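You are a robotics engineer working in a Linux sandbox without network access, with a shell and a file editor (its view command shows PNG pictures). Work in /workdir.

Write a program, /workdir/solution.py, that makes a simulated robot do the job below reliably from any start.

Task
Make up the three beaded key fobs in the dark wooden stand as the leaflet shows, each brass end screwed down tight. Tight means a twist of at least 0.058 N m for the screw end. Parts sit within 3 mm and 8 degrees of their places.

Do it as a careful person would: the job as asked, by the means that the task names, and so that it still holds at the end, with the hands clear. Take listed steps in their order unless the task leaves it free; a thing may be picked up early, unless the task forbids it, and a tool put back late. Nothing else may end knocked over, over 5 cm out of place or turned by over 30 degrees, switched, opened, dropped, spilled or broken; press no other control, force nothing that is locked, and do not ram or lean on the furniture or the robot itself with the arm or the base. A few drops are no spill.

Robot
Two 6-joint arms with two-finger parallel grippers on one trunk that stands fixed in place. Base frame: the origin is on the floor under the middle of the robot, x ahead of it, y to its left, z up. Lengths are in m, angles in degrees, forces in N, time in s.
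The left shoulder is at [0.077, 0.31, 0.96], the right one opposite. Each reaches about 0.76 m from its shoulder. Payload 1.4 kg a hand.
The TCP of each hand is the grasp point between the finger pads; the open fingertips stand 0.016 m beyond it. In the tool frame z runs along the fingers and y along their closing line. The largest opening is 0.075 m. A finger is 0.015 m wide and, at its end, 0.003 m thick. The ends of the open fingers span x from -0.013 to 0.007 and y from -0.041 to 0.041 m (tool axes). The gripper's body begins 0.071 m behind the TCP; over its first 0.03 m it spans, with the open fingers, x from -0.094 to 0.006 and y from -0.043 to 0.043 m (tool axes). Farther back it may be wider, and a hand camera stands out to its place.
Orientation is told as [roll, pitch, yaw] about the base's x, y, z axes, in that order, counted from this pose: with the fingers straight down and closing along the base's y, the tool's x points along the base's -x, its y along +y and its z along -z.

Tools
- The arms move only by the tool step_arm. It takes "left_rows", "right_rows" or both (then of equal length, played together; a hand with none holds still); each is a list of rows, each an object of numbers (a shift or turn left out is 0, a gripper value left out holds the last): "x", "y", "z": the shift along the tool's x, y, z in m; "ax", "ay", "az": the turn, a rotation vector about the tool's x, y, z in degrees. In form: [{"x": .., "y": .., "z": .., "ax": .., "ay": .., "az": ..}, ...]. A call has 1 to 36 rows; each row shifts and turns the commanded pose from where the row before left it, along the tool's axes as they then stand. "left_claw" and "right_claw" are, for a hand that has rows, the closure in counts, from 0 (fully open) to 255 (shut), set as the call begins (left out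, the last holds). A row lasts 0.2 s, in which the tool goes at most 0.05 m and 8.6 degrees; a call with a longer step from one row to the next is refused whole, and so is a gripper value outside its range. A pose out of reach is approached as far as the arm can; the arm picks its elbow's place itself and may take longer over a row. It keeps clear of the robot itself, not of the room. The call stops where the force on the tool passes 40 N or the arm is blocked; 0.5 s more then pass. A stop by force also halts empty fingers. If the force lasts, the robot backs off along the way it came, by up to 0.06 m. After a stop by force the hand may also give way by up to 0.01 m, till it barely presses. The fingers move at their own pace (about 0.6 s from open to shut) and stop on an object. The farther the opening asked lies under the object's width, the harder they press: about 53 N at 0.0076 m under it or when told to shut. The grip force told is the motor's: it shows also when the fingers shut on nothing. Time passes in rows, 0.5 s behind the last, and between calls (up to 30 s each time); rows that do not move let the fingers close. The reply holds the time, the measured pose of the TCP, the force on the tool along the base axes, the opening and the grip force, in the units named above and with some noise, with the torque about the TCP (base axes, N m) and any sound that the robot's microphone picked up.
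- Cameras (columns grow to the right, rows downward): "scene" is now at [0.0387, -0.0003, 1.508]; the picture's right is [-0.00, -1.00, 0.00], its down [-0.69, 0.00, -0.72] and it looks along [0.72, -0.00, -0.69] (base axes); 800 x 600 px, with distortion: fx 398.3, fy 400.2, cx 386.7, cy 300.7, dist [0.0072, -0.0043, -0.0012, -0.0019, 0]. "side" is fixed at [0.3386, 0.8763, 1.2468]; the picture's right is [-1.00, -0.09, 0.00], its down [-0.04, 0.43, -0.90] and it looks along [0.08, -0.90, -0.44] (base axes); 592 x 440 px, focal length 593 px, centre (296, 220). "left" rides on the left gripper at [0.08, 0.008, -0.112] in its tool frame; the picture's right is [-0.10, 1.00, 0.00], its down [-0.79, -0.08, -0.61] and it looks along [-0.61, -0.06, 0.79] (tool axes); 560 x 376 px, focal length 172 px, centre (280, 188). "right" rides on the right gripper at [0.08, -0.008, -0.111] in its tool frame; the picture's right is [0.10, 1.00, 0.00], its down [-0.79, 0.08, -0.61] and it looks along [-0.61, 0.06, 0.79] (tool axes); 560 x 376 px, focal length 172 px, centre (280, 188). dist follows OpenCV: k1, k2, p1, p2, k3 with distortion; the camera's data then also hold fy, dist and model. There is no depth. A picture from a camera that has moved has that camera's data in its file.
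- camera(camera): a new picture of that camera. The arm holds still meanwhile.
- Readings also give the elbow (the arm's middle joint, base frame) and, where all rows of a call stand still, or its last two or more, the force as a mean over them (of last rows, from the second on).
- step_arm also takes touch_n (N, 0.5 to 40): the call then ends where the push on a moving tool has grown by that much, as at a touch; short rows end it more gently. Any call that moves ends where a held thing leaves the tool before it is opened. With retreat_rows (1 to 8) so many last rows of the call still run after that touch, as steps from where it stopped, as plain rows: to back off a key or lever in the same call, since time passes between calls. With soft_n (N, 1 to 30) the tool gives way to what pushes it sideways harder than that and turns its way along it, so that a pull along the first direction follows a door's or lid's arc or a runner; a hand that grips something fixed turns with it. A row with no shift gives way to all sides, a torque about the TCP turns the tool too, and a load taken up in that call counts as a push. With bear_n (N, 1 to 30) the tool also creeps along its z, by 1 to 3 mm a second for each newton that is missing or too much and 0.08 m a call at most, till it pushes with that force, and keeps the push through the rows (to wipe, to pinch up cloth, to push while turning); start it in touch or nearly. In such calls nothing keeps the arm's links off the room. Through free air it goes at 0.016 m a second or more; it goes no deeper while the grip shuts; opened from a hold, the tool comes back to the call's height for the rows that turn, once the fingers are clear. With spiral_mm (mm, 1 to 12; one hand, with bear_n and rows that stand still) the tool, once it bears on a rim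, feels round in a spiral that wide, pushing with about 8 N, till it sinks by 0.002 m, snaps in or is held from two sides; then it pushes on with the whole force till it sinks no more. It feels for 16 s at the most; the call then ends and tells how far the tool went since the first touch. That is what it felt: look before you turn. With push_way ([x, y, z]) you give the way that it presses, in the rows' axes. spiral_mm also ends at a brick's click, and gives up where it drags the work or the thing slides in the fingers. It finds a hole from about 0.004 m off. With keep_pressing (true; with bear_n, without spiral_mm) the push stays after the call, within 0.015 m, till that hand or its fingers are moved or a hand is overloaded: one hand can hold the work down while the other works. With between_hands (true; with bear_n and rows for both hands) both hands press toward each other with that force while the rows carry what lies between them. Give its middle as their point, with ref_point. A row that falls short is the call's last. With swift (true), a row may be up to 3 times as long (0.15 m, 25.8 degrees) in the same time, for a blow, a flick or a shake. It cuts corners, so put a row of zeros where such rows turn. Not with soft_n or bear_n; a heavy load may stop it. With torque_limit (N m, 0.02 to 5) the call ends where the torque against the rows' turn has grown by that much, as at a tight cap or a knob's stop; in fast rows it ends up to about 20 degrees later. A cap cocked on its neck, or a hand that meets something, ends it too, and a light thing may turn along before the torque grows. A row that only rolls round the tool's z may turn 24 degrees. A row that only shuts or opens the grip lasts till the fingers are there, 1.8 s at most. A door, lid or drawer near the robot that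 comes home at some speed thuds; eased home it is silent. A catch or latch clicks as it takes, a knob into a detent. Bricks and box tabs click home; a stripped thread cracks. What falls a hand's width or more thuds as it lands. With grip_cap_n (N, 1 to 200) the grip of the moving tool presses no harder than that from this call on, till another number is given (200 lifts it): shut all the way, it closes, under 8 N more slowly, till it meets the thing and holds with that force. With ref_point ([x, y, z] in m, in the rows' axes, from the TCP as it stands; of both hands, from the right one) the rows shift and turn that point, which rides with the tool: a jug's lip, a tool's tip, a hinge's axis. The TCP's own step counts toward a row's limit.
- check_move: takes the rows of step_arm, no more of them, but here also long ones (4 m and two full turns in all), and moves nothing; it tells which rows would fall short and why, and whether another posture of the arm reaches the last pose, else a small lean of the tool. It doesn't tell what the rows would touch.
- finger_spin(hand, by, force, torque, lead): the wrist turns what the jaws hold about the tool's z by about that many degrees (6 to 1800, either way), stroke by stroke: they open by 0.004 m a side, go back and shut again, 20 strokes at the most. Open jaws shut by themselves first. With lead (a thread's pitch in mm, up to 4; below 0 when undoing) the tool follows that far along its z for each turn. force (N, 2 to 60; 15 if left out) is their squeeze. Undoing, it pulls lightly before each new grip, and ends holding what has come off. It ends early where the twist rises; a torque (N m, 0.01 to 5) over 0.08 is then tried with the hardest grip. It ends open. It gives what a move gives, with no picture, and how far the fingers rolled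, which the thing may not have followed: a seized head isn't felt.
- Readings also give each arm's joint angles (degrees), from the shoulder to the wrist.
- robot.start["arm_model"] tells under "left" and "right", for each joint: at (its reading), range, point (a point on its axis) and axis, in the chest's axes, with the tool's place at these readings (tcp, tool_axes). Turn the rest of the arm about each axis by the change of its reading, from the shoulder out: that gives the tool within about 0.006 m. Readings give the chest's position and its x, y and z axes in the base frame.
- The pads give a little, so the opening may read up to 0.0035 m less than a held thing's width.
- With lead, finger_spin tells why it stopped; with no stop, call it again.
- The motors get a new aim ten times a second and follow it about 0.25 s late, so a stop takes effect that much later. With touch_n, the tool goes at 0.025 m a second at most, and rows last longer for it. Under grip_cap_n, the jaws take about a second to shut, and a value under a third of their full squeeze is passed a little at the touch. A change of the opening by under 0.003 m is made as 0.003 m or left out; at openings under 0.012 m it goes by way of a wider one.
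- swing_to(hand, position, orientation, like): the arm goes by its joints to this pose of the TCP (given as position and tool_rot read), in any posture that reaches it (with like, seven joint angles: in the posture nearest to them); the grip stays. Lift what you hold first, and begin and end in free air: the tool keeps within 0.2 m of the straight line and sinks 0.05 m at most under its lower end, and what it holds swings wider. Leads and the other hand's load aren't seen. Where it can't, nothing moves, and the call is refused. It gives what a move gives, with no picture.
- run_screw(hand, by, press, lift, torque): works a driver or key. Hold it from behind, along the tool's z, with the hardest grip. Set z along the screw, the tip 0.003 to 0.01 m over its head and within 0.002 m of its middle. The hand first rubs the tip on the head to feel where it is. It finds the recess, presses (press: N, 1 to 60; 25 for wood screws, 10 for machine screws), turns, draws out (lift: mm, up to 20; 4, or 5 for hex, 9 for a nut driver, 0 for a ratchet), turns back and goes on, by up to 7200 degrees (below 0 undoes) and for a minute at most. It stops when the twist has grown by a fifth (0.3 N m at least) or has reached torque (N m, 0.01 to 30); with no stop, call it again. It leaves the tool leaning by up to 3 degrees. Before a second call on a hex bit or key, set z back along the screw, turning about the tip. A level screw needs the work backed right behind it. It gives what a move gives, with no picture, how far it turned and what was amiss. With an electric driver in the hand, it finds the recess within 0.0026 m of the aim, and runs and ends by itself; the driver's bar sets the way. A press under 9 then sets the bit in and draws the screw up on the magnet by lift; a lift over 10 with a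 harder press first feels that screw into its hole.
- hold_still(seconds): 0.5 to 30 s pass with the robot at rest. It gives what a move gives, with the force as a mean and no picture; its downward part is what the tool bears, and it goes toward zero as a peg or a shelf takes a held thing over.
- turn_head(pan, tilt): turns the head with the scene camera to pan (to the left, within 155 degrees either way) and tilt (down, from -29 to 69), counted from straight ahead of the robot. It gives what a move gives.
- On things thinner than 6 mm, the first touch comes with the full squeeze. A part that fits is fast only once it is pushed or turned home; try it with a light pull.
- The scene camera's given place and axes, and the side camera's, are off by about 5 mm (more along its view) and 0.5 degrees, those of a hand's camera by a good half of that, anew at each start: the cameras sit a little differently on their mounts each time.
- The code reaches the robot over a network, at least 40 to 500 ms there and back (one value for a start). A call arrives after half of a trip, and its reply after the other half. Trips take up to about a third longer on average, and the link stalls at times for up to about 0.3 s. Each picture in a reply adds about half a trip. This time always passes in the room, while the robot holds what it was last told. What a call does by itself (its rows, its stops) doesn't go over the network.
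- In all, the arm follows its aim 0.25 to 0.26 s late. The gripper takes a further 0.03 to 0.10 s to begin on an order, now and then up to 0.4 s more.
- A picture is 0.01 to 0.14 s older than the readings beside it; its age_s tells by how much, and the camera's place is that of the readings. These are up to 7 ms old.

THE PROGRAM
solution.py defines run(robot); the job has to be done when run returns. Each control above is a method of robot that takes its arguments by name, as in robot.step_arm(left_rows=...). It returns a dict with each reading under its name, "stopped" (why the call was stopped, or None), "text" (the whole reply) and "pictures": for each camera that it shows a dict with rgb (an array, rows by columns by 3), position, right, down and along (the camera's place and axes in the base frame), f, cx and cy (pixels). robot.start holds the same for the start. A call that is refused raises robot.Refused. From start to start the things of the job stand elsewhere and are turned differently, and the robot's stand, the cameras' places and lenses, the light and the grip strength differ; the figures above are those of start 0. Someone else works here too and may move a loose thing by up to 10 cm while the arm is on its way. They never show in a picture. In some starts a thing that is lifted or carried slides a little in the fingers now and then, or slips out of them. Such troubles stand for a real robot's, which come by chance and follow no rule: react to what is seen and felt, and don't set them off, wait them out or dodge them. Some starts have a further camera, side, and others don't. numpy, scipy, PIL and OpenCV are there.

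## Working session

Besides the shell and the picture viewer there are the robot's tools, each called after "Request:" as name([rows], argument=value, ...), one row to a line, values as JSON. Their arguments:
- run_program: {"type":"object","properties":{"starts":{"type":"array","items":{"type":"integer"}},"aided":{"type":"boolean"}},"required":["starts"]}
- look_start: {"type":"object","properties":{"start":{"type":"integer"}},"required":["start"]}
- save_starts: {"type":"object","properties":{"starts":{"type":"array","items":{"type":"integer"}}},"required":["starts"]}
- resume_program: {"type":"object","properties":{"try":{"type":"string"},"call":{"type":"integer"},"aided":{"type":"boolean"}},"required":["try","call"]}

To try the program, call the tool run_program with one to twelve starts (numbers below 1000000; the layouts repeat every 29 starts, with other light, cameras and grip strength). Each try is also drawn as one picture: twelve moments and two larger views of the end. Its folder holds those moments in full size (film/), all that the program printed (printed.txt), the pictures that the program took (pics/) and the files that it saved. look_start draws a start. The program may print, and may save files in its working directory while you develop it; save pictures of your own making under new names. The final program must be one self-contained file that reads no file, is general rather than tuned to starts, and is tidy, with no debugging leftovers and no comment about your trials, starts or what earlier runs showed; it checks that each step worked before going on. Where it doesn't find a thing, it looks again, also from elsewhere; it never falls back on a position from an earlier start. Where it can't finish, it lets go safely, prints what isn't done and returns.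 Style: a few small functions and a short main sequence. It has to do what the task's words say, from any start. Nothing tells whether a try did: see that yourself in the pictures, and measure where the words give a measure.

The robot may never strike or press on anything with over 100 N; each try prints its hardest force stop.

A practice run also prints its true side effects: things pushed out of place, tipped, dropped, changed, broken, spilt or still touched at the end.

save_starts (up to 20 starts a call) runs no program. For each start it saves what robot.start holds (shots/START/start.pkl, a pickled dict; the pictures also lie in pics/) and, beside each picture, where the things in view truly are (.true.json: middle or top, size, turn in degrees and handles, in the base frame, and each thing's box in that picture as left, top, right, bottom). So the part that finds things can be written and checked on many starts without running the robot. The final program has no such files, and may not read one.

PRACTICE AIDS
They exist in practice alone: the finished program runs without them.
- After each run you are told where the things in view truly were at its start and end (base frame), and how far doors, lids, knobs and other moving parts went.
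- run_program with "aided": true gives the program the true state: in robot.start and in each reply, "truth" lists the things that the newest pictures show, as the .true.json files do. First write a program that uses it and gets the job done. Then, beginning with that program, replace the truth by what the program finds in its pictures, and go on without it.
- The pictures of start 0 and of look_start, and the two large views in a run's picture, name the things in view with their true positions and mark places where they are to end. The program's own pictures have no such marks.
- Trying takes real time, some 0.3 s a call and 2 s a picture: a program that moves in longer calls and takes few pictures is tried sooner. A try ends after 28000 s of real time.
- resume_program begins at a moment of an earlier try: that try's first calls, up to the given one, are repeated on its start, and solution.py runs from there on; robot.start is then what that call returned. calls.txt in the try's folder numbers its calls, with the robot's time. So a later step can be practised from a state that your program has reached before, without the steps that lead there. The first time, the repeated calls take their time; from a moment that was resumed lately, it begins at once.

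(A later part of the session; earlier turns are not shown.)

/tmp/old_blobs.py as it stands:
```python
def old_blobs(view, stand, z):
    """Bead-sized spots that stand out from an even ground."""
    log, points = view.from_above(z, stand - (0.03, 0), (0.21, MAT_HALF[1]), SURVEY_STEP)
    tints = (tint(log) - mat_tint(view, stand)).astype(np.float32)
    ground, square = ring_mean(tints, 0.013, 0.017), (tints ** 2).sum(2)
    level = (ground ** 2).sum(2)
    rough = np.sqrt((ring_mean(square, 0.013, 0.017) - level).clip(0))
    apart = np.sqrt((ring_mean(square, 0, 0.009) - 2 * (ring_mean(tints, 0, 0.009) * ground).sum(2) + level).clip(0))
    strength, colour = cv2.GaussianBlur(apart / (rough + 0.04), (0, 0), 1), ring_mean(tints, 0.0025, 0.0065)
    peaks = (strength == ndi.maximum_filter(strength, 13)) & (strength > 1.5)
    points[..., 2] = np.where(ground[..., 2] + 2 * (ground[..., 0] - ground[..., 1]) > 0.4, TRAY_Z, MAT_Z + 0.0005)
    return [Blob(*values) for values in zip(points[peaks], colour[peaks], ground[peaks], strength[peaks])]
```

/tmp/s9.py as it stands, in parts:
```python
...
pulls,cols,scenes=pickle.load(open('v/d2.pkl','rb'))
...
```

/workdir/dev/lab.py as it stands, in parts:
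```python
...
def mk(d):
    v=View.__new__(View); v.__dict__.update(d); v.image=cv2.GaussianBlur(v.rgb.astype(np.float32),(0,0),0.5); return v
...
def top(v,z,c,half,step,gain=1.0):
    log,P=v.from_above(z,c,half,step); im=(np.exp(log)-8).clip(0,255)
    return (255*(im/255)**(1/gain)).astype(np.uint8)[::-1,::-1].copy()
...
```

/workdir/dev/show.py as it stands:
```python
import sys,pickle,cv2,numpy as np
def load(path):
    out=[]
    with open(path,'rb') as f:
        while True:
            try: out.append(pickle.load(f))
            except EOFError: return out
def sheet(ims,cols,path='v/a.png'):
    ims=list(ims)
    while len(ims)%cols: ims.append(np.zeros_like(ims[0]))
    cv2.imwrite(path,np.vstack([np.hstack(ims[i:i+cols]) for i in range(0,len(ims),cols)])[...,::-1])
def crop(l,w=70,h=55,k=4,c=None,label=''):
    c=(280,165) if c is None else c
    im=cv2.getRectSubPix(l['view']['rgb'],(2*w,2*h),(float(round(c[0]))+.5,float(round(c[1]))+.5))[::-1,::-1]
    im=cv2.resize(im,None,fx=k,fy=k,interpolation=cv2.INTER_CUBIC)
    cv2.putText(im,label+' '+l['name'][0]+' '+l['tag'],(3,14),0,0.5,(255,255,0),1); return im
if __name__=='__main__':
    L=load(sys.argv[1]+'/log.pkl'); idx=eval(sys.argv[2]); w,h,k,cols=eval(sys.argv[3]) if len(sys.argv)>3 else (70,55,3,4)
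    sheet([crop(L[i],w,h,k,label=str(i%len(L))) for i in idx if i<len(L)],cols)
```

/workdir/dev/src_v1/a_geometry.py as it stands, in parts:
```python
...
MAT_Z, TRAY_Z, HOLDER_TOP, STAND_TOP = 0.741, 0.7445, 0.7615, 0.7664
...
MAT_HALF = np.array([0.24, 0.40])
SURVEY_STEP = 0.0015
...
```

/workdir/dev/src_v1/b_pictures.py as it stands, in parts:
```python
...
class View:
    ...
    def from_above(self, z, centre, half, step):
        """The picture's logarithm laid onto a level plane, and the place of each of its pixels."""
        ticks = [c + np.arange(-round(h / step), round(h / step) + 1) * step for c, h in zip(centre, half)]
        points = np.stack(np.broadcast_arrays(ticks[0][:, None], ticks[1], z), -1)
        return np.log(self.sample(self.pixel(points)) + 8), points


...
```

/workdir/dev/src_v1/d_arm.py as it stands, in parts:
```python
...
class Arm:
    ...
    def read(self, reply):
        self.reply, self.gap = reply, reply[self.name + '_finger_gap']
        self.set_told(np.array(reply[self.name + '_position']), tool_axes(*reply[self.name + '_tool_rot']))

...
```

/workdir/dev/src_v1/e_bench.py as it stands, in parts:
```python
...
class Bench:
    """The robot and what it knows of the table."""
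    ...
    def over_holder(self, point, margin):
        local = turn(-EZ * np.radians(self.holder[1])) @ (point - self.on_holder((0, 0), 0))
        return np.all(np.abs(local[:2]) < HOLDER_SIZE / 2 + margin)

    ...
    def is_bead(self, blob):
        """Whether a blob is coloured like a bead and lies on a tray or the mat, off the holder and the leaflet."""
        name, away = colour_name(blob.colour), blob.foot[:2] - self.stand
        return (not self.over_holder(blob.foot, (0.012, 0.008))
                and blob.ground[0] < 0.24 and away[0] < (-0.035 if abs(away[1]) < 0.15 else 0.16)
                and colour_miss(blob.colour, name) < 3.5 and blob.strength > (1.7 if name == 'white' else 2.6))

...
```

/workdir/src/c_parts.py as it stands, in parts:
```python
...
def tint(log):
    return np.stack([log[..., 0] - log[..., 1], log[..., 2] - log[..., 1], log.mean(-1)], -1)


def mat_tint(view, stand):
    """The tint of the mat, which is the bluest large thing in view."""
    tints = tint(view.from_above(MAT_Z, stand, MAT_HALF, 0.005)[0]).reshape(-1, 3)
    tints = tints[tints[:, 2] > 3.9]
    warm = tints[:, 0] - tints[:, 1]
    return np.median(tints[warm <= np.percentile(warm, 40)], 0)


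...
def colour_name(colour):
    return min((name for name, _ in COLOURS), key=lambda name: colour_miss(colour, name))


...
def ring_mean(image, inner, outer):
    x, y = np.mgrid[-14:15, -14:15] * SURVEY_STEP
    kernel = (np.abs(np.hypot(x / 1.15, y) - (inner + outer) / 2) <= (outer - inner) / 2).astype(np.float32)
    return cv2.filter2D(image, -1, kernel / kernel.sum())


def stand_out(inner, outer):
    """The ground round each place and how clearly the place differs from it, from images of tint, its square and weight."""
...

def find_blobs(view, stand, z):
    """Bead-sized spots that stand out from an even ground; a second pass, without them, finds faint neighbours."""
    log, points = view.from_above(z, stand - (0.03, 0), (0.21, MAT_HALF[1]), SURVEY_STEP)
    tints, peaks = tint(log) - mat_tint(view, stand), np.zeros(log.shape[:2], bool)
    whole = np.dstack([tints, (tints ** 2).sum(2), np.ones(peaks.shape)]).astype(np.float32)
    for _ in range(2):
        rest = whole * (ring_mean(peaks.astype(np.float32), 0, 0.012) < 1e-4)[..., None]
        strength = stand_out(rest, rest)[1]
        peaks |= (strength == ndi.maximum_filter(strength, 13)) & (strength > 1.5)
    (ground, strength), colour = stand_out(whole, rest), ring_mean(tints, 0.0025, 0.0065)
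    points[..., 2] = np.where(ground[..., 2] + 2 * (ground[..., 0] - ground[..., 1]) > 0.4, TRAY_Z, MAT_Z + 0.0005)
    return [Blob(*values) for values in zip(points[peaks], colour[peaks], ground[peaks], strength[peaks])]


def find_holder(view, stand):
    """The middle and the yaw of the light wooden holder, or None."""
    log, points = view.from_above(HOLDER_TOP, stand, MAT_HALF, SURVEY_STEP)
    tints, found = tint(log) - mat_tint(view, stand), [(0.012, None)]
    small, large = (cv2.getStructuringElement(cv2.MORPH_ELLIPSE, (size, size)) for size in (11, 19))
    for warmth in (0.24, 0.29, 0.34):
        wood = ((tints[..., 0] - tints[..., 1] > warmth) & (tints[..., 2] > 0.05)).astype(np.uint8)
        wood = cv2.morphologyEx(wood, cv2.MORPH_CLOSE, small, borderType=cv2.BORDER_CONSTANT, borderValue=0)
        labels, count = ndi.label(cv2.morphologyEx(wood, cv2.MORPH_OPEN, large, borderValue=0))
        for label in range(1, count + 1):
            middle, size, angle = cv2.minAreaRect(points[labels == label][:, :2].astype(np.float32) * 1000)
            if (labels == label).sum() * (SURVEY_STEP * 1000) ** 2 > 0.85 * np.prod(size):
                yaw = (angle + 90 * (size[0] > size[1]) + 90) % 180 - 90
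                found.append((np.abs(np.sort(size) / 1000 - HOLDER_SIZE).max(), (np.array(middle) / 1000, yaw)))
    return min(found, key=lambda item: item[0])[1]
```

```bash
cd /workdir && sed -n 850,1254p solution.py
```

```text
    return min((way * 0.06 * plan.first[:, 1] for way in (1, -1)), key=cost)


def sight(bench, plan, shape):
    """Comes in over a part; returns its foot as the hand's camera finds it, and the pictures."""
    arm, foot, views = plan.arm, plan.source, []
    bench.tried.append(foot)
    aside = side_step(bench, plan) if shape is BAR else np.zeros(3)
    arm.travel(GRIP_POINT, foot + aside, plan.first, claw=OPEN)
    for offset, reach in ((aside + 0.08 * EZ, 0.015), (0.055 * EZ if shape is BAR else 0.04 * EZ, 0.006)):
        arm.bring(GRIP_POINT, foot + offset + plan.hold * EZ, plan.first, step=0.015)
        views.append(arm.look())
        if shape is BARREL or shape is DISC:
            foot, reach = spot_bead(views[-1], shape, foot, reach), 0.003
        foot = locate(views, shape.pieces, foot, reach)[0]
        check(shows(views[-1], shape.pieces, foot) > 0.38, f'no {shape.name} is where it was seen')
    return foot, views


def grasp(plan, shape, foot):
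    """Closes the fingers on a standing part and notes where its foot is in the hand."""
    arm = plan.arm
    check(arm.lower(GRIP_POINT, foot + plan.hold * EZ, plan.first), 'the fingers met something')
    arm.grip(60 if shape is BAR else 20)
    check(abs(arm.gap - shape.gap) < 0.002, f'the fingers did not close on the {shape.name}')
    arm.look()
    arm.held, arm.errand = arm.rot.T @ (foot - arm.p) * [1, 0, 1], (shape, foot, plan.first)


def still_holds(arm):
    return arm.gap > arm.errand[0].gap / 2 and not arm.stopped_by('left the tool')


def check_held(arm):
    check(still_holds(arm), f'the {arm.errand[0].name} slipped out of the fingers')


def follow_held(arm):
    """Looks at the held part and follows it if it has slid; returns the picture."""
    shape, view, foot = arm.errand[0], arm.look(), arm.place_of(arm.held)
    seen, score = locate([view], BAR_HEAD if shape is BAR else shape.pieces, foot, 0.006, (arm.rot[:, 1], EZ))
    aside, rise = (seen - foot) @ arm.rot[:, 1], (seen - foot)[2]
    check_held(arm)
    if score > 0.55:
        arm.held = arm.held + 0.6 * aside * EY + arm.rot[2] * rise * (shape is not BAR and abs(rise) > 0.0014)
    return view


def come_over(arm, goal, rot):
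    """Carries the held part to just over a goal, and returns two pictures taken on the way down."""
    arm.travel(arm.held, goal, rot)
    views = []
    for rise in (0.028, 0.012):
        arm.bring(arm.held, goal + rise * EZ, rot, step=0.012)
        views.append(follow_held(arm))
    return views


def put_down(arm, spot, rot):
    """Stands the held part on a level place, or a bar in a socket."""
    if arm.errand[0] is BAR:
        come_over(arm, np.r_[spot[:2], HOLDER_TOP], rot)
        push_into_slot(arm, np.r_[spot[:2], HOLDER_TOP], rot)
    else:
        come_over(arm, spot + 0.012 * EZ, rot)
        arm.lower(arm.held, spot, rot, push=0.007)
    arm.ease()
    arm.let_go()


def drag(arm, centre, way, stops):
    """Slides the bearing part along a line through a centre, twisting it to and fro, till it sinks."""
    level, rot, twists = arm.p[2], arm.rot, itertools.cycle(np.radians([3, 6, 3, -3, -6, -3]))
    for stop in stops:
        push = np.sign(stop) * way
        while (arm.place_of(arm.held) - centre) @ push < abs(stop) and arm.strain @ push < 0.022:
            here = arm.place_of(arm.held)
            astray = (centre - here) * (EX + EY - way)
            steer = 0.4 * astray * (arm.strain * np.sign(astray) < 0.006) - 0.0002 * EZ * (arm.strain[2] > -BEARING_LAG)
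            arm.bring(arm.held, here + 0.0014 * push + steer, turn(EZ * next(twists)) @ rot)
            if arm.p[2] < level - 0.0018:
                arm.move(arm.p - arm.strain * [0.8, 0.8, 0])
                return True
    return False


def look_back(arm, foot):
    """Draws the open hand up from a part and gives pictures of it, one by one, from several places."""
    heading, tilt = heading_of(arm.rot), tilt_of(arm.rot)
    for rise, swing in ((0.05, 0), (0.08, 0), (0.08, 20), (0.08, -20)):
        goal = np.r_[foot[:2], max(foot[2] + rise, arm.place_of(GRIP_POINT)[2] + 0.025 * (not swing))]
        rot = aim(heading + swing, tilt)
        if swing:
            arm.rise()
            goal[2] = max(goal[2], TRAVEL_Z)
        if stretch_cost(arm, goal, rot) < np.inf:
            arm.bring(GRIP_POINT, goal, rot, step=0.012)
        yield arm.look()


def stands(view, shape, foot, low, high):
    """Whether a part shows in its place, no lower and no higher than that."""
    across = view.tool[1][:, 1]
    seen, score = locate([view], shape.pieces, foot, 0.006, (across, EZ))
    return score > 0.5 and abs((seen - foot) @ across) < 0.003 and low < (seen - foot)[2] < high


# ---------------------------------------------------------------- bars

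def push_into_slot(arm, slot, rot):
    """Lowers the held bar well into a slot, dragging it across or along where it catches."""
    goal = slot - (TAB - 0.002) * EZ
    arm.lower(arm.held, goal - 0.0006 * EX, rot, run_up=TAB + 0.006, step=0.002, push=0.007)
    for _ in range(4):
        depth = slot[2] - arm.place_of(arm.held)[2]
        check_held(arm)
        if depth > 0.009:
            return True
        way, reach = (EX, 0.005) if depth < 0.0025 else (EY, 0.004)
        if not drag(arm, slot, way, reach * np.array([0.7, -0.7, 1, -1])):
            return False
        arm.strain[2] = max(arm.strain[2], -0.003)
        arm.creep(arm.held, goal, aim(heading_of(arm.rot), tilt_of(rot)), step=0.002, push=0.008)
    return False


def draw_bar(bench, plan):
    """Takes a bar out of the holder, and sets the grip right by the socket that it leaves."""
    arm, foot = plan.arm, sight(bench, plan, BAR)[0]
    grasp(plan, BAR, foot)
    p, rot = arm.p, arm.rot
    arm.move(arm.p + 0.036 * EZ, step=0.008)
    view = arm.look()
    socket, score = locate([view], slot_outline(bench.holder[1]), np.r_[foot[:2], HOLDER_TOP], 0.005)
    if score > 0.75:
        foot = np.r_[socket[:2], foot[2]]
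        arm.held, arm.errand = rot.T @ (foot - p) * [1, 0, 1], (BAR, foot, plan.first)


def plan_any(bench, shape, feet, target, holds, yaw=None):
    """The easiest plan for one of several like parts."""
    check(feet, f'no {shape.name} is to be seen')
    plan = min((plan_carry(bench, arm, foot, target, hold, yaw) for arm in bench.arms for foot in feet for hold in holds),
               key=lambda plan: plan.cost + 60 * plan.hold + 20 * bench.tries_at(plan.source))
    check(plan.cost < np.inf, f'no arm can bring the {shape.name} to its place')
    return plan


def set_bar(bench, fob):
    """Moves a bar from the holder into a slot of the stand."""
    bench.survey()
    feet = [bench.on_holder(socket, TRAY_Z) for socket in bench.sockets]
    plan = plan_any(bench, BAR, feet, bench.slots[fob] - TAB * EZ, (0.05, 0.072), bench.holder[1])
    arm = plan.arm
    draw_bar(bench, plan)
    for _ in range(5):
        views = come_over(arm, bench.slots[fob], plan.second)
        slot, score = locate(views, slot_outline(0), bench.slots[fob], 0.005)
        check(score > 0.7, 'the slot does not show')
        bench.slots[fob] = slot
        if push_into_slot(arm, slot, plan.second):
            break
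    else:
        raise Trouble('the bar does not go into its slot')
    arm.ease()
    arm.let_go()
    bench.sockets = [socket for socket, foot in zip(bench.sockets, feet) if foot is not plan.source]
    bench.stacks[fob] = [BAR]
    foot = slot - TAB * EZ
    if not any(stands(view, BAR, foot, -0.002, 0.0045) for view in look_back(arm, foot)):
        raise Unfinished(f'bar {fob + 1} does not stand right in its slot')


# ---------------------------------------------------------------- beads

def plan_bead(bench, colour, shape, seat, left_at):
    """A plan for the likeliest such bead, and the spot to leave it on if the other arm has to go on with it."""
    def doubt(bead):
        handed_over = left_at is not None and np.linalg.norm(bead.foot - left_at) < 0.015
        return bench.tries_at(bead.foot) + 1.5 * (colour_name(bead.colour) != colour) - 2 * handed_over

    found = [bead for bead in bench.beads if colour_miss(bead.colour, colour) < 5]
    found = [bead for bead in found if doubt(bead) == min(map(doubt, found))]
    check(found, f'no {colour} {shape.name} bead is to be seen')
    if colour in ('white', 'yellow'):
        found = [(max if shape is DISC else min)(found, key=lambda bead: bead.colour[2] - bead.ground[2])]
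    plan = cheapest(plan_carry(bench, arm, bead.foot, seat, shape.hold) for arm in bench.arms for bead in found)
    if plan and plan.cost < 14:
        return plan, None
    cost, relay, spot = plan_relay(bench, found[0].foot, seat, shape.hold)
    if plan and plan.cost < cost + 6:
        return plan, None
    check(cost < np.inf, f'no arm can bring the {colour} bead to its bar')
    return relay, spot


def take_bead(bench, plan, colour, shape):
    """Picks up a bead once the hand's camera has shown it to be of the right colour and shape."""
    foot, views = sight(bench, plan, shape)
    seen, other = part_colour(views[0], shape, foot, bench.stand), DISC if shape is BARREL else BARREL
    ratio = locate(views, other.pieces, foot, 0.004)[1] / locate(views, shape.pieces, foot, 0.001)[1]
    check(colour_name(seen) == colour and ratio < 1, f'that is no {colour} {shape.name} bead')
    grasp(plan, shape, foot)


def thread(arm, tip, seat, rot):
    """Lowers the held bead over the tip of a bar and down to its seat."""
    for shift in (-0.0007, -0.0027, 0.0013, -0.0007, -0.0045, 0.0035):
        come_over(arm, tip, rot)
        if arm.lower(arm.held, tip + shift * ahead_of(rot) - 0.008 * EZ, rot, run_up=0.016, push=0.009):
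            break
    else:
        raise Trouble('the bead does not go over the tip')
    check_held(arm)
    arm.bring(arm.held, (seat + arm.place_of(arm.held)) / 2, rot, step=0.004)
    arm.bring(arm.held, seat + 0.004 * EZ, rot, step=0.004)


def add_bead(bench, fob, colour, shape):
    """Finds a bead and threads it onto a bar, by way of the mat where one arm cannot do it."""
    seat, spot = bench.seat(fob, len(bench.stacks[fob])), None
    for _ in range(3):
        bench.survey()
        plan, spot = plan_bead(bench, colour, shape, seat + 0.004 * EZ, spot)
        take_bead(bench, plan, colour, shape)
        if spot is None:
            break
        put_down(plan.arm, spot, plan.second)
    else:
        raise Trouble('the bead does not come within reach')
    arm = plan.arm
    try:
        thread(arm, bench.tip(fob), seat, plan.second)
    except Trouble:
        # A bead that slips out right over its bar may have dropped onto it.
        if still_holds(arm) or np.linalg.norm((arm.place_of(arm.held) - seat)[:2]) > 0.004:
            raise
    arm.let_go()
    check(any(colour_name(part_colour(view, shape, seat, bench.stand)) == colour for view in look_back(arm, seat)),
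          'the bead does not show on its bar')
    bench.stacks[fob].append(shape)


# ---------------------------------------------------------------- brass ends

def arc(arm, point, centre, tilt, start, end):
    """Joint readings that turn the hand from one heading to another, with a point of it kept at a centre."""
    headings = np.linspace(start, end, int(abs(end - start) / 7) + 2)[1:]
    path = [arm.joints_for(centre - aim(heading, tilt) @ point, aim(heading, tilt)) for heading in headings]
    check(all(q is not None for q in path), 'a turn is out of reach')
    return path


def lifts_the_beads(bench, arm, fob, before):
    """Pulls lightly at the held end and sees whether the bar and its beads come along."""
    level = arm.p[2]
    for lift in (0.005, 0.008):
        for _ in range(10):
            if arm.p[2] < level + lift:
                arm.move(arm.p + 0.003 * EZ)
        view = arm.look()
        if stack_rise(before, view, bench.slots[fob]) > 0.0027:
            return True
    return False


def start_thread(bench, arm, fob, tilt):
    """Sets the held end on the tip and turns it till it has caught the thread."""
    tip = bench.tip(fob)
    width, _, first, last = plan_strokes(bench, arm, tip + END.hold * EZ, [tilt], stretch=2)
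    check(width > 20, 'the brass end cannot be turned')
    first, last = (first + last) / 2 + np.array([0.5, -0.5]) * min(width, 80)
    come_over(arm, tip, aim(last, tilt))
    for shift in (-0.0007, -0.0025, 0.0012, -0.0007, -0.004, 0.003):
        rot = aim(first, tilt)
        before = come_over(arm, tip, rot)[-1]
        arm.lower(arm.held, tip + shift * ahead_of(rot) - 0.008 * EZ, rot, run_up=0.016, push=0.009)
        foot = arm.place_of(arm.held)
        arm.send(arc(arm, arm.held, np.r_[tip[:2], foot[2]], tilt, first, last))
        check_held(arm)
        if lifts_the_beads(bench, arm, fob, before):
            arm.strain = np.zeros(3)
            arm.creep(arm.held, np.r_[tip[:2], foot[2]], aim(last, tilt), push=0.012)
            return
    raise Trouble('the brass end does not catch the thread')


def add_end(bench, fob):
    """Takes a brass end from the holder and starts it on a bar."""
    bench.survey()
    strays = [bead.foot for bead in bench.beads if colour_name(bead.colour) in ('yellow', 'brown')]
    plan = plan_any(bench, END, bench.ends or strays, bench.tip(fob), [END.hold])
    grasp(plan, END, sight(bench, plan, END)[0])
    start_thread(bench, plan.arm, fob, tilt_of(plan.second))
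    plan.arm.let_go()


def stroke(arm, centre, tilt, start, end, **options):
    """Takes the end afresh and turns it clockwise; returns by how many degrees."""
    arm.send(arc(arm, PAD, centre, tilt, heading_of(arm.rot), start), AJAR, wait=2)
    for _ in range(5):
        if np.abs(arm.place_of(PAD) - centre).max() > 0.0013:
            arm.bring(PAD, centre, aim(start, tilt))
    here = arm.place_of(PAD)
    arm.send(arc(arm, PAD, np.r_[centre[:2], here[2]], tilt, start, end), SHUT, wait=5, grip_cap_n=30, **options)
    return start - heading_of(arm.rot)


def screw_down(bench, arm, fob, tilt, start, end):
    """Turns an end till the twist has stopped two strokes in a row, then on till the fingers slip on it."""
    stops, misses, middle = 0, [], (start + end) / 2
    while stops < 3:
        centre = bench.tip(fob) + (0.0025 * max(1 - bench.screwed[fob] / 2000, 0) + 0.0012 * sum(misses)) * EZ
        if stops < 2:
            turned = stroke(arm, centre, tilt, start, end, torque_limit=0.08)
        else:
            turned = stroke(arm, centre, tilt, middle + 15, middle - 15)
        if abs(arm.gap - END.gap) > 0.002:
            misses.append(np.sign(arm.gap - END.gap))
            check(len(misses) < 5, 'the fingers keep missing the brass end')
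            continue
        bench.screwed[fob] += max(turned, 40)
        seated = arm.stopped_by('torque') and bench.screwed[fob] > 1500
        stops = stops + 1 if seated or stops == 2 else 0
        if bench.screwed[fob] > 4500:
            raise Unfinished(f'brass end {fob + 1} turns without getting tight')


def tighten(bench, fob):
    """Screws down an end that has caught its thread, with the arm that can turn it best."""
    tip = bench.tip(fob)
    (width, tilt, start, end), arm = max(((plan_strokes(bench, arm, tip - 0.003 * EZ, range(34, 59, 4), stretch=0), arm)
                                          for arm in bench.arms), key=lambda item: item[0][0])
    check(width > 20, 'no arm can turn the brass end')
    for other in bench.arms:
        if other is not arm:
            other.park()
    arm.travel(GRIP_POINT, tip, aim((start + end) / 2, tilt), claw=AJAR)
    seen = []
    for heading in (end, start):
        arm.send(arc(arm, PAD, tip + 0.026 * EZ, tilt, heading_of(arm.rot), heading))
        seen.append(stands(arm.look(), END, tip - 0.0045 * EZ, -0.005, 0.006))
    check(any(seen), 'the brass end does not show on its bar')
    arm.bring(PAD, tip + 0.002 * EZ, aim(start, tilt), step=0.005)
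    screw_down(bench, arm, fob, tilt, start, end)
    arm.let_go()
    foot = tip - 0.0068 * EZ
    check(any(stands(view, END, foot, -0.003, 0.002) for view in look_back(arm, foot)), 'the brass end is not down')


# ---------------------------------------------------------------- the job

FOBS = ([('black', DISC), ('orange', BARREL), ('white', DISC), ('orange', BARREL), ('black', DISC)],
        [('blue', BARREL), ('white', BARREL), ('red', BARREL), ('blue', BARREL)],
        [('green', BARREL), ('yellow', BARREL), ('brown', BARREL), ('green', BARREL)])


def free_hand(arm):
    """Puts a part that is still held back where it came from, opens the fingers and parks."""
    try:
        if arm.held is not None and still_holds(arm):
            put_down(arm, *arm.errand[1:])
    except Trouble:
        pass
    arm.let_go()
    try:
        arm.park()
    except Trouble as trouble:
        print(f'The {arm.name} arm is not parked: {trouble}')


def attempt(bench, what, step, *arguments):
    """Does a step, starting it over when it goes wrong."""
    bench.tried = []
    for failures in range(6):
        bench.failures = failures
        try:
            return step(bench, *arguments)
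        except (Trouble, ValueError) as trouble:
            print(f'{what}: {trouble}')
            for arm in bench.arms:
                free_hand(arm)
    raise Unfinished(f'{what} keeps going wrong')


def leaflet():
    """The steps in their order, each with its name, its function and that one's arguments."""
    steps = [(f'bar {fob + 1}', set_bar, fob) for fob in range(3)]
    steps += [(f'bead {level + 1} of fob {fob + 1}', add_bead, fob, *beads[level])
              for level in range(5) for fob, beads in enumerate(FOBS) if level < len(beads)]
    for fob in range(3):
        steps += [(f'brass end {fob + 1}', add_end, fob), (f'tightening brass end {fob + 1}', tighten, fob)]
    return steps


def run(robot):
    bench, steps = Bench(robot), [('finding the stand', Bench.settle_in)] + leaflet()
    try:
        while steps:
            attempt(bench, *steps[0])
            steps.pop(0)
    except Unfinished as reason:
        print(f'Giving up, as {reason}. Not done:', ', '.join(step[0] for step in steps))
    for arm in bench.arms:
        free_hand(arm)
```

```bash
cd /workdir && diff dev/src_v1/c_parts.py src/c_parts.py; echo ----; cat /tmp/b1.py; echo ----; cat /tmp/b2.py; echo ----; cat /tmp/s27.py; echo ----; cat dev/lab.py | head -80; echo ---; cat dev/build.py; ls dev v | head -100
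```

```text
127a128,136
> def stand_out(inner, outer):
>     """The ground round each place and how clearly the place differs from it, from images of tint, its square and weight."""
>     disc, ring = ring_mean(inner, 0, 0.009), ring_mean(outer, 0.013, 0.017)
>     ground, square = ring[..., :3] / ring[..., 4:].clip(0.3), ring[..., 3] / ring[..., 4].clip(0.3)
>     level = (ground ** 2).sum(2)
>     apart = np.sqrt((disc[..., 3] - 2 * (disc[..., :3] * ground).sum(2) + disc[..., 4] * level).clip(0))
>     return ground, cv2.GaussianBlur(apart / (np.sqrt((square - level).clip(0)) + 0.04), (0, 0), 1)
> 
> 
129c138
<     """Bead-sized spots that stand out from an even ground."""
---
>     """Bead-sized spots that stand out from an even ground; a second pass, without them, finds faint neighbours."""
131,137c140,146
<     tints = (tint(log) - mat_tint(view, stand)).astype(np.float32)
<     ground, square = ring_mean(tints, 0.013, 0.017), (tints ** 2).sum(2)
<     level = (ground ** 2).sum(2)
<     rough = np.sqrt((ring_mean(square, 0.013, 0.017) - level).clip(0))
<     apart = np.sqrt((ring_mean(square, 0, 0.009) - 2 * (ring_mean(tints, 0, 0.009) * ground).sum(2) + level).clip(0))
<     strength, colour = cv2.GaussianBlur(apart / (rough + 0.04), (0, 0), 1), ring_mean(tints, 0.0025, 0.0065)
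<     peaks = (strength == ndi.maximum_filter(strength, 13)) & (strength > 1.5)
---
>     tints, peaks = tint(log) - mat_tint(view, stand), np.zeros(log.shape[:2], bool)
>     whole = np.dstack([tints, (tints ** 2).sum(2), np.ones(peaks.shape)]).astype(np.float32)
>     for _ in range(2):
>         rest = whole * (ring_mean(peaks.astype(np.float32), 0, 0.012) < 1e-4)[..., None]
>         strength = stand_out(rest, rest)[1]
>         peaks |= (strength == ndi.maximum_filter(strength, 13)) & (strength > 1.5)
>     (ground, strength), colour = stand_out(whole, rest), ring_mean(tints, 0.0025, 0.0065)
----
exec(open('dev/lab.py').read()); exec(open('/tmp/old_blobs.py').read())
if not os.path.exists('v/scenes.pkl'):
    S=[]
    for d in sorted(glob.glob('runs/024_*')+glob.glob('runs/030_*')+glob.glob('runs/034_*')):
        run=d[5:]; L=runlog(run); sc=[l for l in L if l['kind']=='scene']
        for l in [sc[i] for i in (0,len(sc)//3,2*len(sc)//3,-2)]:
            v=view_of(run,l['call'],L); S.append(dict(run=run,call=l['call'],stand=l['stand'],view=dict(l['view'],rgb=v.rgb)))
    pickle.dump(S,open('v/scenes.pkl','wb'))
S=pickle.load(open('v/scenes.pkl','rb')); n=0; T=0; extra=[]
for s in S:
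    v=mk(s['view']); b=Bench.__new__(Bench); b.stand=s['stand']; b.holder=find_holder(v,b.stand)
    if b.holder is None: print('no holder',s['run'],s['call']); continue
    t=time.time(); N=[x for x in find_blobs(v,b.stand,0.751) if b.is_bead(x)]; T+=time.time()-t
    O=[x for x in old_blobs(v,b.stand,0.751) if b.is_bead(x)]; n+=len(O)
    near=lambda x,Y: any(np.linalg.norm(x.foot-y.foot)<0.001 for y in Y)
    for x in N:
        if not near(x,O): print('new ',s['run'],s['call'],colour_name(x.colour),np.round(x.foot[:2]-b.stand,3),'%.1f'%x.strength); extra.append((v,x))
    for x in O:
        if not near(x,N): print('lost',s['run'],s['call'],colour_name(x.colour),np.round(x.foot[:2]-b.stand,3),'%.1f'%x.strength)
    isend=lambda x: b.over_holder(x.foot,0.003) and x.colour[1]-x.ground[1]<-0.27
    e=[sum(map(isend,f(v,b.stand,HOLDER_TOP+0.007))) for f in (old_blobs,find_blobs)]
    if e[0]!=e[1]: print('ends',s['run'],s['call'],e)
print(len(S),n,'s per call %.2f'%(T/len(S)))
if extra: sheet([top(v,0.751,x.foot[:2],(0.04,0.04),0.0005) for v,x in extra[:32]],8)
----
exec(open('dev/lab.py').read()); exec(open('/tmp/old_blobs.py').read())
S=pickle.load(open('v/scenes.pkl','rb'))[::2]
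W=[];F={r:[] for r in (0.012,0.014,0.016)};weak=[]
for s in S:
    v=mk(s['view']); b=Bench.__new__(Bench); b.stand=stand=s['stand']; b.holder=find_holder(v,b.stand)
    O=old_blobs(v,stand,0.751)
    for x in O:
        if b.is_bead(x) and colour_name(x.colour)=='white': W.append(np.r_[x.strength,x.colour-x.ground])
        if not b.is_bead(x) and b.is_bead(x._replace(strength=9)): weak.append((colour_name(x.colour),round(float(x.strength),1),np.round(x.foot[:2]-stand,2).tolist(),np.round(x.colour-x.ground,2).tolist()))
    log,points=v.from_above(0.751,stand-(0.03,0),(0.21,MAT_HALF[1]),SURVEY_STEP)
    tints=tint(log)-mat_tint(v,stand); whole=np.dstack([tints,(tints**2).sum(2),np.ones(log.shape[:2])]).astype(np.float32)
    st=stand_out(whole,whole)[1]; pk=(st==ndi.maximum_filter(st,13))&(st>1.5); colour=ring_mean(tints,0.0025,0.0065)
    for r in F:
        k=int(r/SURVEY_STEP*1.15)+1; x,y=np.mgrid[-k:k+1,-k:k+1]*SURVEY_STEP
        rest=whole*(1-cv2.dilate(pk.astype(np.uint8),(np.hypot(x/1.15,y)<=r).astype(np.uint8)))[...,None]
        g,s2=stand_out(rest,rest); p2=(s2==ndi.maximum_filter(s2,13))&(s2>1.3)
        for p,c,gg,ss in zip(points[p2],colour[p2],g[p2],s2[p2]):
            if b.is_bead(Blob(p,c,gg,9)): F[r].append(np.r_[ss,c-gg,np.linalg.norm(points[pk]-p,axis=1).min()*1000,colour_name(c)=='white'])
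np.set_printoptions(precision=2)
W=np.array(W); print('true white n',len(W),'\n',np.percentile(W,[0,5,50,95,100],axis=0))
for r in F:
    f=np.array(F[r]); print(r,len(f),'>1.7:',(f[:,0]>1.7).sum(),'brighter>0.03 &>1.5:',((f[:,0]>1.5)&(f[:,3]>0.03)).sum(),'\n',np.percentile(f,[0,5,50,95,100],axis=0))
print(len(weak),'weak in',len(S)); print(sorted(weak,key=lambda w:-w[1])[:14])
----
exec(open('dev/lab.py').read())
import json
fs=sorted(glob.glob('runs/035_start27/pics/*_scene.png'),key=lambda f:int(os.path.basename(f).split('_')[0]))
def V(f):
    d=json.load(open(f[:-4]+'.json')); d['rgb']=cv2.imread(f)[...,::-1].copy(); return View(d)
b=Bench.__new__(Bench); b.stand=None
for f in fs[1:]:
    if b.stand is None: b.stand=find_stand([V(f)],(0.58,-0.05),(0.2,0.25))
print(b.stand,len(fs))
ims=[]
for f in fs[-16:]:
    v=V(f); b.holder=find_holder(v,b.stand) or b.holder
    B=find_blobs(v,b.stand,0.751)
    print(os.path.basename(f),np.round(v.rot[:,2],2),[colour_name(x.colour) for x in B if b.is_bead(x)],[(np.round(x.foot[:2],3),round(float(x.strength),1),np.round(x.ground,2),b.is_bead(x)) for x in B if colour_name(x.colour)=='blue' and x.foot[0]<0.68 and x.foot[1]<-0.15])
    ims.append(top(v,0.751,(0.55,-0.24),(0.14,0.16),0.0008))
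sheet(ims[4:12],4)
----
import sys,pickle,time,os; sys.path.insert(0,'dev')
from show import load, sheet
import glob
for f in sorted(glob.glob('src/[a-y]_*.py')): exec(compile(open(f).read(),f,'exec'))
np.set_printoptions(precision=4, suppress=True, linewidth=200)
def record(*a): pass
def note(*a): print(*a)
def mk(d):
    v=View.__new__(View); v.__dict__.update(d); v.image=cv2.GaussianBlur(v.rgb.astype(np.float32),(0,0),0.5); return v
def data(): return pickle.load(open('v/data.pkl','rb'))
def top(v,z,c,half,step,gain=1.0):
    log,P=v.from_above(z,c,half,step); im=(np.exp(log)-8).clip(0,255)
    return (255*(im/255)**(1/gain)).astype(np.uint8)[::-1,::-1].copy()
def runlog(run): return load(f'runs/{run}/log.pkl')
def view_of(run,call,L=None):
    l=[l for l in (L or runlog(run)) if l['kind'] in('look','scene') and l['call']==call][0]
    cams=[int(x.split()[0]) for x in open(f'runs/{run}/calls.txt') if x.split()[-1]=='camera']; fs=sorted((f for f in glob.glob(f'runs/{run}/pics/*.png') if '/000_' not in f),key=lambda f:int(os.path.basename(f).split('_')[0]))
    f=fs[cams.index(call)-len(cams)]; return mk(dict(l['view'],rgb=cv2.imread(f)[...,::-1].copy()))
def crop(v,point,w=40,h=40,k=4,marks=(),label=''):
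    c=np.round(v.pixel(point))+.5; im=cv2.resize(cv2.getRectSubPix(v.rgb,(2*w,2*h),tuple(c.tolist())),None,fx=k,fy=k,interpolation=cv2.INTER_CUBIC)
    for (pieces,foot),col in zip(marks,((255,0,0),(0,255,0),(0,255,255))):
        for p in pieces:
            for e in outline(v,foot+p)[0][::2]: cv2.circle(im,tuple(np.round((e-c+[w,h])*k-.5).astype(int).tolist()),1,col,-1)
    im=im[::-1,::-1].copy() if not v.lens.any() else im
    cv2.putText(im,str(label),(3,14),0,0.45,(255,255,0),1); return im
SH={s.name:s for s in (BAR,BARREL,DISC,END)}
def rep_crop(run,r,L,**k):
    v=view_of(run,r['call'],L); sh=SH[r['shape']]; pieces=slot_outline(0) if r['what'] in('socket','slot') else sh.pieces
    foot=r['foot']-(BAR.height*EZ if r['what']=='rod' else 0)
    return crop(v,foot+(0.03 if sh is BAR and r['what']!='rod' else 0.075 if sh is BAR else 0.007)*EZ,marks=[(pieces,foot)],label='%s %d %s'%(run.split('t')[-1],r['call'],r['what']),**k)

def restore(st):
    b=Bench.__new__(Bench); b.__dict__.update(st['bench']); b.beads=[]; b.stacks=[[SH[n] for n in s] for s in st['stacks']]; b.arms=[]
    for d in st['arms']:
        a=Arm.__new__(Arm); a.__dict__.update(d); a.bench=b; b.arms.append(a)
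    return b
---
import sys,glob,re
src=''.join(open(f).read().rstrip('\n')+'\n\n\n' for f in sorted(glob.glob('/workdir/src/*.py'))).rstrip('\n')+'\n'
if 'final' in sys.argv: src=''.join(l for l in src.splitlines(True) if '# DEBUG' not in l)
else: src+=open('/workdir/dev/debug.py').read()+''.join(open(f).read() for f in sys.argv[1:])
open('/workdir/solution.py','w').write(src); compile(src,'solution.py','exec'); print(len(src.splitlines()),'lines')
dev:
base0.py
build.py
cal2.py
cal3.py
cal4.py
cal5.py
cal6.py
cal7.py
core.py
dbg.py
debug.py
e1.py
e10.py
e11.py
e2.py
e3.py
e4.py
e5.py
e6.py
e7.py
e8.py
e9.py
final_v1.py
fitkin.py
geo.py
grid.py
grid2.py
kin.py
lab.py
mk_fine.py
mk_undo.py
rect.py
replay.py
see0.py
show.py
sil.py
src_v1
t1.py
x_bars.py
x_bars2.py
x_drop.py
x_slip.py

v:
a.png
a.py
b.png
b.py
d2.pkl
d3.pkl
data.pkl
leaf.py
scenes.pkl
```

```bash
cd /workdir && cp dev/src_v1/*.py src/ && python3 - <<'E'
import re
p='src/c_parts.py'; s=open(p).read()
a=s.index('def find_blobs'); b=s.index('def find_holder')
new='''def stand_out(tints, clear):
    """The ground round each place and how well the place stands out from it, counting the clear pixels alone."""
    sums = (np.dstack([tints, (tints ** 2).sum(2), np.ones(clear.shape)]) * clear[..., None]).astype(np.float32)
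    disc, ring = ring_mean(sums, 0, 0.009), ring_mean(sums, 0.013, 0.017)
    ground, square = ring[..., :3] / ring[..., 4:].clip(0.3), ring[..., 3] / ring[..., 4].clip(0.3)
    level = (ground ** 2).sum(2)
    apart = np.sqrt((disc[..., 3] - 2 * (disc[..., :3] * ground).sum(2) + disc[..., 4] * level).clip(0))
    return ground, cv2.GaussianBlur(apart / (np.sqrt((square - level).clip(0)) + 0.04), (0, 0), 1)


def find_blobs(view, stand, z):
    """Bead-sized spots that stand out from an even ground; a second pass, without them, finds their faint neighbours."""
    log, points = view.from_above(z, stand - (0.03, 0), (0.21, MAT_HALF[1]), SURVEY_STEP)
    tints, clear, blobs = (tint(log) - mat_tint(view, stand)).astype(np.float32), np.ones(log.shape[:2], bool), []
    colour = ring_mean(tints, 0.0025, 0.0065)
    for ceiling in (np.inf, 1.7):
        ground, strength = stand_out(tints, clear)
        peaks = (strength == ndi.maximum_filter(strength, 13)) & (strength > 1.5)
        points[..., 2] = np.where(ground[..., 2] + 2 * (ground[..., 0] - ground[..., 1]) > 0.4, TRAY_Z, MAT_Z + 0.0005)
        blobs += map(Blob, points[peaks], colour[peaks], ground[peaks], strength[peaks].clip(0, ceiling))
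        clear = ndi.distance_transform_edt(~peaks, (SURVEY_STEP / 1.15, SURVEY_STEP)) > 0.016
    return blobs


'''
open(p,'w').write(s[:a]+new+s[b:])
E
cat > /tmp/b3.py <<'E'
exec(open('dev/lab.py').read()); exec(open('/tmp/old_blobs.py').read())
S=pickle.load(open('v/scenes.pkl','rb')); n=0; T=0; extra=[]
for s in S:
    v=mk(s['view']); b=Bench.__new__(Bench); b.stand=s['stand']; b.holder=find_holder(v,b.stand)
    if b.holder is None: print('no holder',s['run'],s['call']); continue
    t=time.time(); N=[x for x in find_blobs(v,b.stand,0.751) if b.is_bead(x._replace(strength=9))]; T+=time.time()-t
    O=[x for x in old_blobs(v,b.stand,0.751) if b.is_bead(x)]; n+=len(O)
    near=lambda x,Y: any(np.linalg.norm(x.foot-y.foot)<0.001 for y in Y)
    for x in N:
        if not near(x,O): extra.append((v,x,s,b))
    for x in O:
        if not near(x,N): print('lost',s['run'],s['call'],colour_name(x.colour),np.round(x.foot[:2]-b.stand,3),'%.1f'%x.strength)
    isend=lambda x: b.over_holder(x.foot,0.003) and x.colour[1]-x.ground[1]<-0.27
    e=[sum(map(isend,f(v,b.stand,HOLDER_TOP+0.007))) for f in (old_blobs,find_blobs)]
    if e[0]!=e[1]: print('ends',s['run'],s['call'],e)
print(len(S),n,'s per call %.2f'%(T/len(S)),'extra',len(extra),collections.Counter(colour_name(x.colour) for _,x,_,_ in extra))
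for v,x,s,b in extra[::max(1,len(extra)//40)]:
    print(s['run'],s['call'],colour_name(x.colour),np.round(x.foot[:2]-b.stand,3),'%.1f'%x.strength,np.round(x.colour-x.ground,2))
sheet([top(v,0.751,x.foot[:2],(0.04,0.04),0.0005) for v,x,_,_ in extra[::max(1,len(extra)//40)][:40]],8)
E
export OMP_NUM_THREADS=1; python3 /tmp/b3.py
```

```text
ends 024_start36 54 [np.int64(3), np.int64(4)]
ends 024_start36 354 [np.int64(3), np.int64(4)]
ends 024_start36 589 [np.int64(3), np.int64(4)]
ends 024_start36 896 [np.int64(2), np.int64(3)]
ends 024_start43 52 [np.int64(3), np.int64(4)]
ends 024_start43 452 [np.int64(3), np.int64(4)]
ends 024_start43 747 [np.int64(3), np.int64(4)]
ends 024_start45 56 [np.int64(3), np.int64(4)]
ends 024_start45 308 [np.int64(3), np.int64(4)]
ends 024_start45 576 [np.int64(3), np.int64(4)]
ends 024_start45 883 [np.int64(2), np.int64(3)]
ends 030_start58 57 [np.int64(3), np.int64(4)]
ends 030_start64 55 [np.int64(3), np.int64(6)]
ends 034_start70 57 [np.int64(3), np.int64(4)]
ends 034_start70 568 [np.int64(3), np.int64(4)]
ends 034_start72 394 [np.int64(3), np.int64(4)]
ends 034_start76 599 [np.int64(3), np.int64(4)]
ends 034_start88 50 [np.int64(3), np.int64(5)]
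ends 034_start88 349 [np.int64(3), np.int64(4)]
ends 034_start88 675 [np.int64(3), np.int64(4)]
ends 034_start88 1020 [np.int64(2), np.int64(3)]
144 1269 s per call 0.24 extra 100 Counter({'black': 48, 'brown': 32, 'white': 19, 'green': 1})
024_start29 51 black [-0.234 -0.399] 1.8 [-0.    0.02 -0.36]
024_start29 51 black [-0.077  0.003] 1.6 [ 0.05 -0.08  0.02]
024_start29 51 black [-0.17  -0.398] 1.7 [ 0.    0.   -0.11]
024_start34 52 white [-0.074 -0.066] 1.6 [-0.01  0.03  0.2 ]
024_start43 52 black [-0.236 -0.4  ] 1.8 [ 0.01 -0.02 -0.54]
024_start44 52 brown [-0.24 -0.4 ] 1.6 [ 0.17 -0.22  0.12]
024_start44 52 black [-0.184 -0.4  ] 1.5 [ 0.12 -0.15  0.13]
024_start60 56 white [-0.089  0.128] 1.6 [-0.03  0.03  0.15]
030_start46 50 black [-0.078 -0.4  ] 1.5 [ 0.12 -0.16  0.12]
030_start46 50 black [-0.046 -0.4  ] 1.6 [ 0.12 -0.16  0.09]
030_start59 52 black [-0.174  0.334] 1.5 [ 0.03 -0.03 -0.43]
030_start59 410 black [-0.218 -0.288] 1.5 [ 0.01 -0.01 -0.39]
030_start59 410 black [-0.18   0.309] 1.6 [ 0.03 -0.03 -0.47]
030_start59 693 black [-0.176  0.332] 1.5 [ 0.02 -0.03 -0.45]
030_start59 1045 black [-0.218 -0.288] 1.5 [ 0.   -0.   -0.39]
030_start59 1045 black [-0.18   0.312] 1.6 [ 0.02 -0.02 -0.47]
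030_start66 52 brown [-0.183 -0.4  ] 1.6 [ 0.14 -0.18  0.24]
030_start66 52 brown [-0.24  0.4 ] 1.6 [ 0.16 -0.21  0.1 ]
030_start66 52 white [-0.183  0.4  ] 1.7 [ 0.12 -0.13  0.15]
030_start66 342 white [-0.214  0.4  ] 1.6 [ 0.1  -0.12  0.17]
030_start66 342 white [-0.24   0.398] 1.5 [ 0.14 -0.16  0.11]
030_start66 571 white [-0.214  0.4  ] 1.6 [ 0.1  -0.12  0.18]
030_start66 571 brown [-0.24  0.4 ] 1.7 [ 0.15 -0.21  0.12]
030_start66 882 white [-0.214  0.4  ] 1.5 [ 0.1  -0.12  0.16]
030_start66 882 brown [-0.24   0.399] 1.6 [ 0.14 -0.2   0.08]
030_start71 52 black [-0.24 -0.4 ] 1.5 [ 0.07 -0.05 -0.7 ]
030_start71 52 black [-0.15  -0.399] 1.5 [ 0.   -0.01 -0.24]
030_start71 52 black [-0.218 -0.4  ] 1.7 [-0.01  0.03 -0.66]
030_start71 52 black [-0.131 -0.398] 1.7 [ 0.    0.01 -0.22]
030_start73 52 black [-0.183 -0.4  ] 1.5 [ 0.1  -0.14  0.09]
030_start73 52 black [-0.152 -0.4  ] 1.6 [ 0.13 -0.16  0.03]
034_start63 53 black [-0.171 -0.388] 1.6 [-0.01  0.05 -0.54]
034_start65 53 brown [-0.24  -0.212] 1.6 [ 0.17 -0.29  0.03]
034_start65 53 brown [-0.24  -0.237] 1.7 [ 0.21 -0.32  0.05]
034_start65 335 brown [-0.24  -0.366] 1.5 [ 0.18 -0.35 -0.15]
034_start65 335 brown [-0.24  -0.212] 1.6 [ 0.17 -0.28  0.03]
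034_start65 335 brown [-0.24  -0.237] 1.7 [ 0.2  -0.32  0.06]
034_start65 584 brown [-0.24  -0.366] 1.5 [ 0.19 -0.35 -0.15]
034_start65 584 brown [-0.24  -0.339] 1.7 [ 0.22 -0.37 -0.11]
034_start65 584 brown [-0.24  -0.184] 1.7 [ 0.17 -0.28  0.12]
034_start65 891 brown [-0.24  -0.212] 1.6 [ 0.17 -0.28  0.03]
034_start65 891 brown [-0.24  -0.237] 1.7 [ 0.2  -0.33  0.05]
034_start70 57 white [-0.216  0.4  ] 1.5 [ 0.12 -0.14  0.24]
034_start70 57 white [-0.184  0.4  ] 1.7 [ 0.13 -0.15  0.21]
034_start70 884 brown [-0.24  0.4 ] 1.7 [ 0.19 -0.22  0.22]
034_start72 53 black [-0.237 -0.4  ] 1.6 [-0.03  0.03 -0.48]
034_start72 53 white [-0.062 -0.12 ] 1.6 [-0.    0.01  0.17]
034_start72 53 black [-0.194 -0.399] 1.7 [-0.02 -0.02 -0.21]
034_start75 56 black [-0.126 -0.4  ] 1.6 [ 0.04  0.01 -0.44]
034_start76 599 white [-0.212  0.4  ] 1.5 [ 0.1  -0.16  0.2 ]
```

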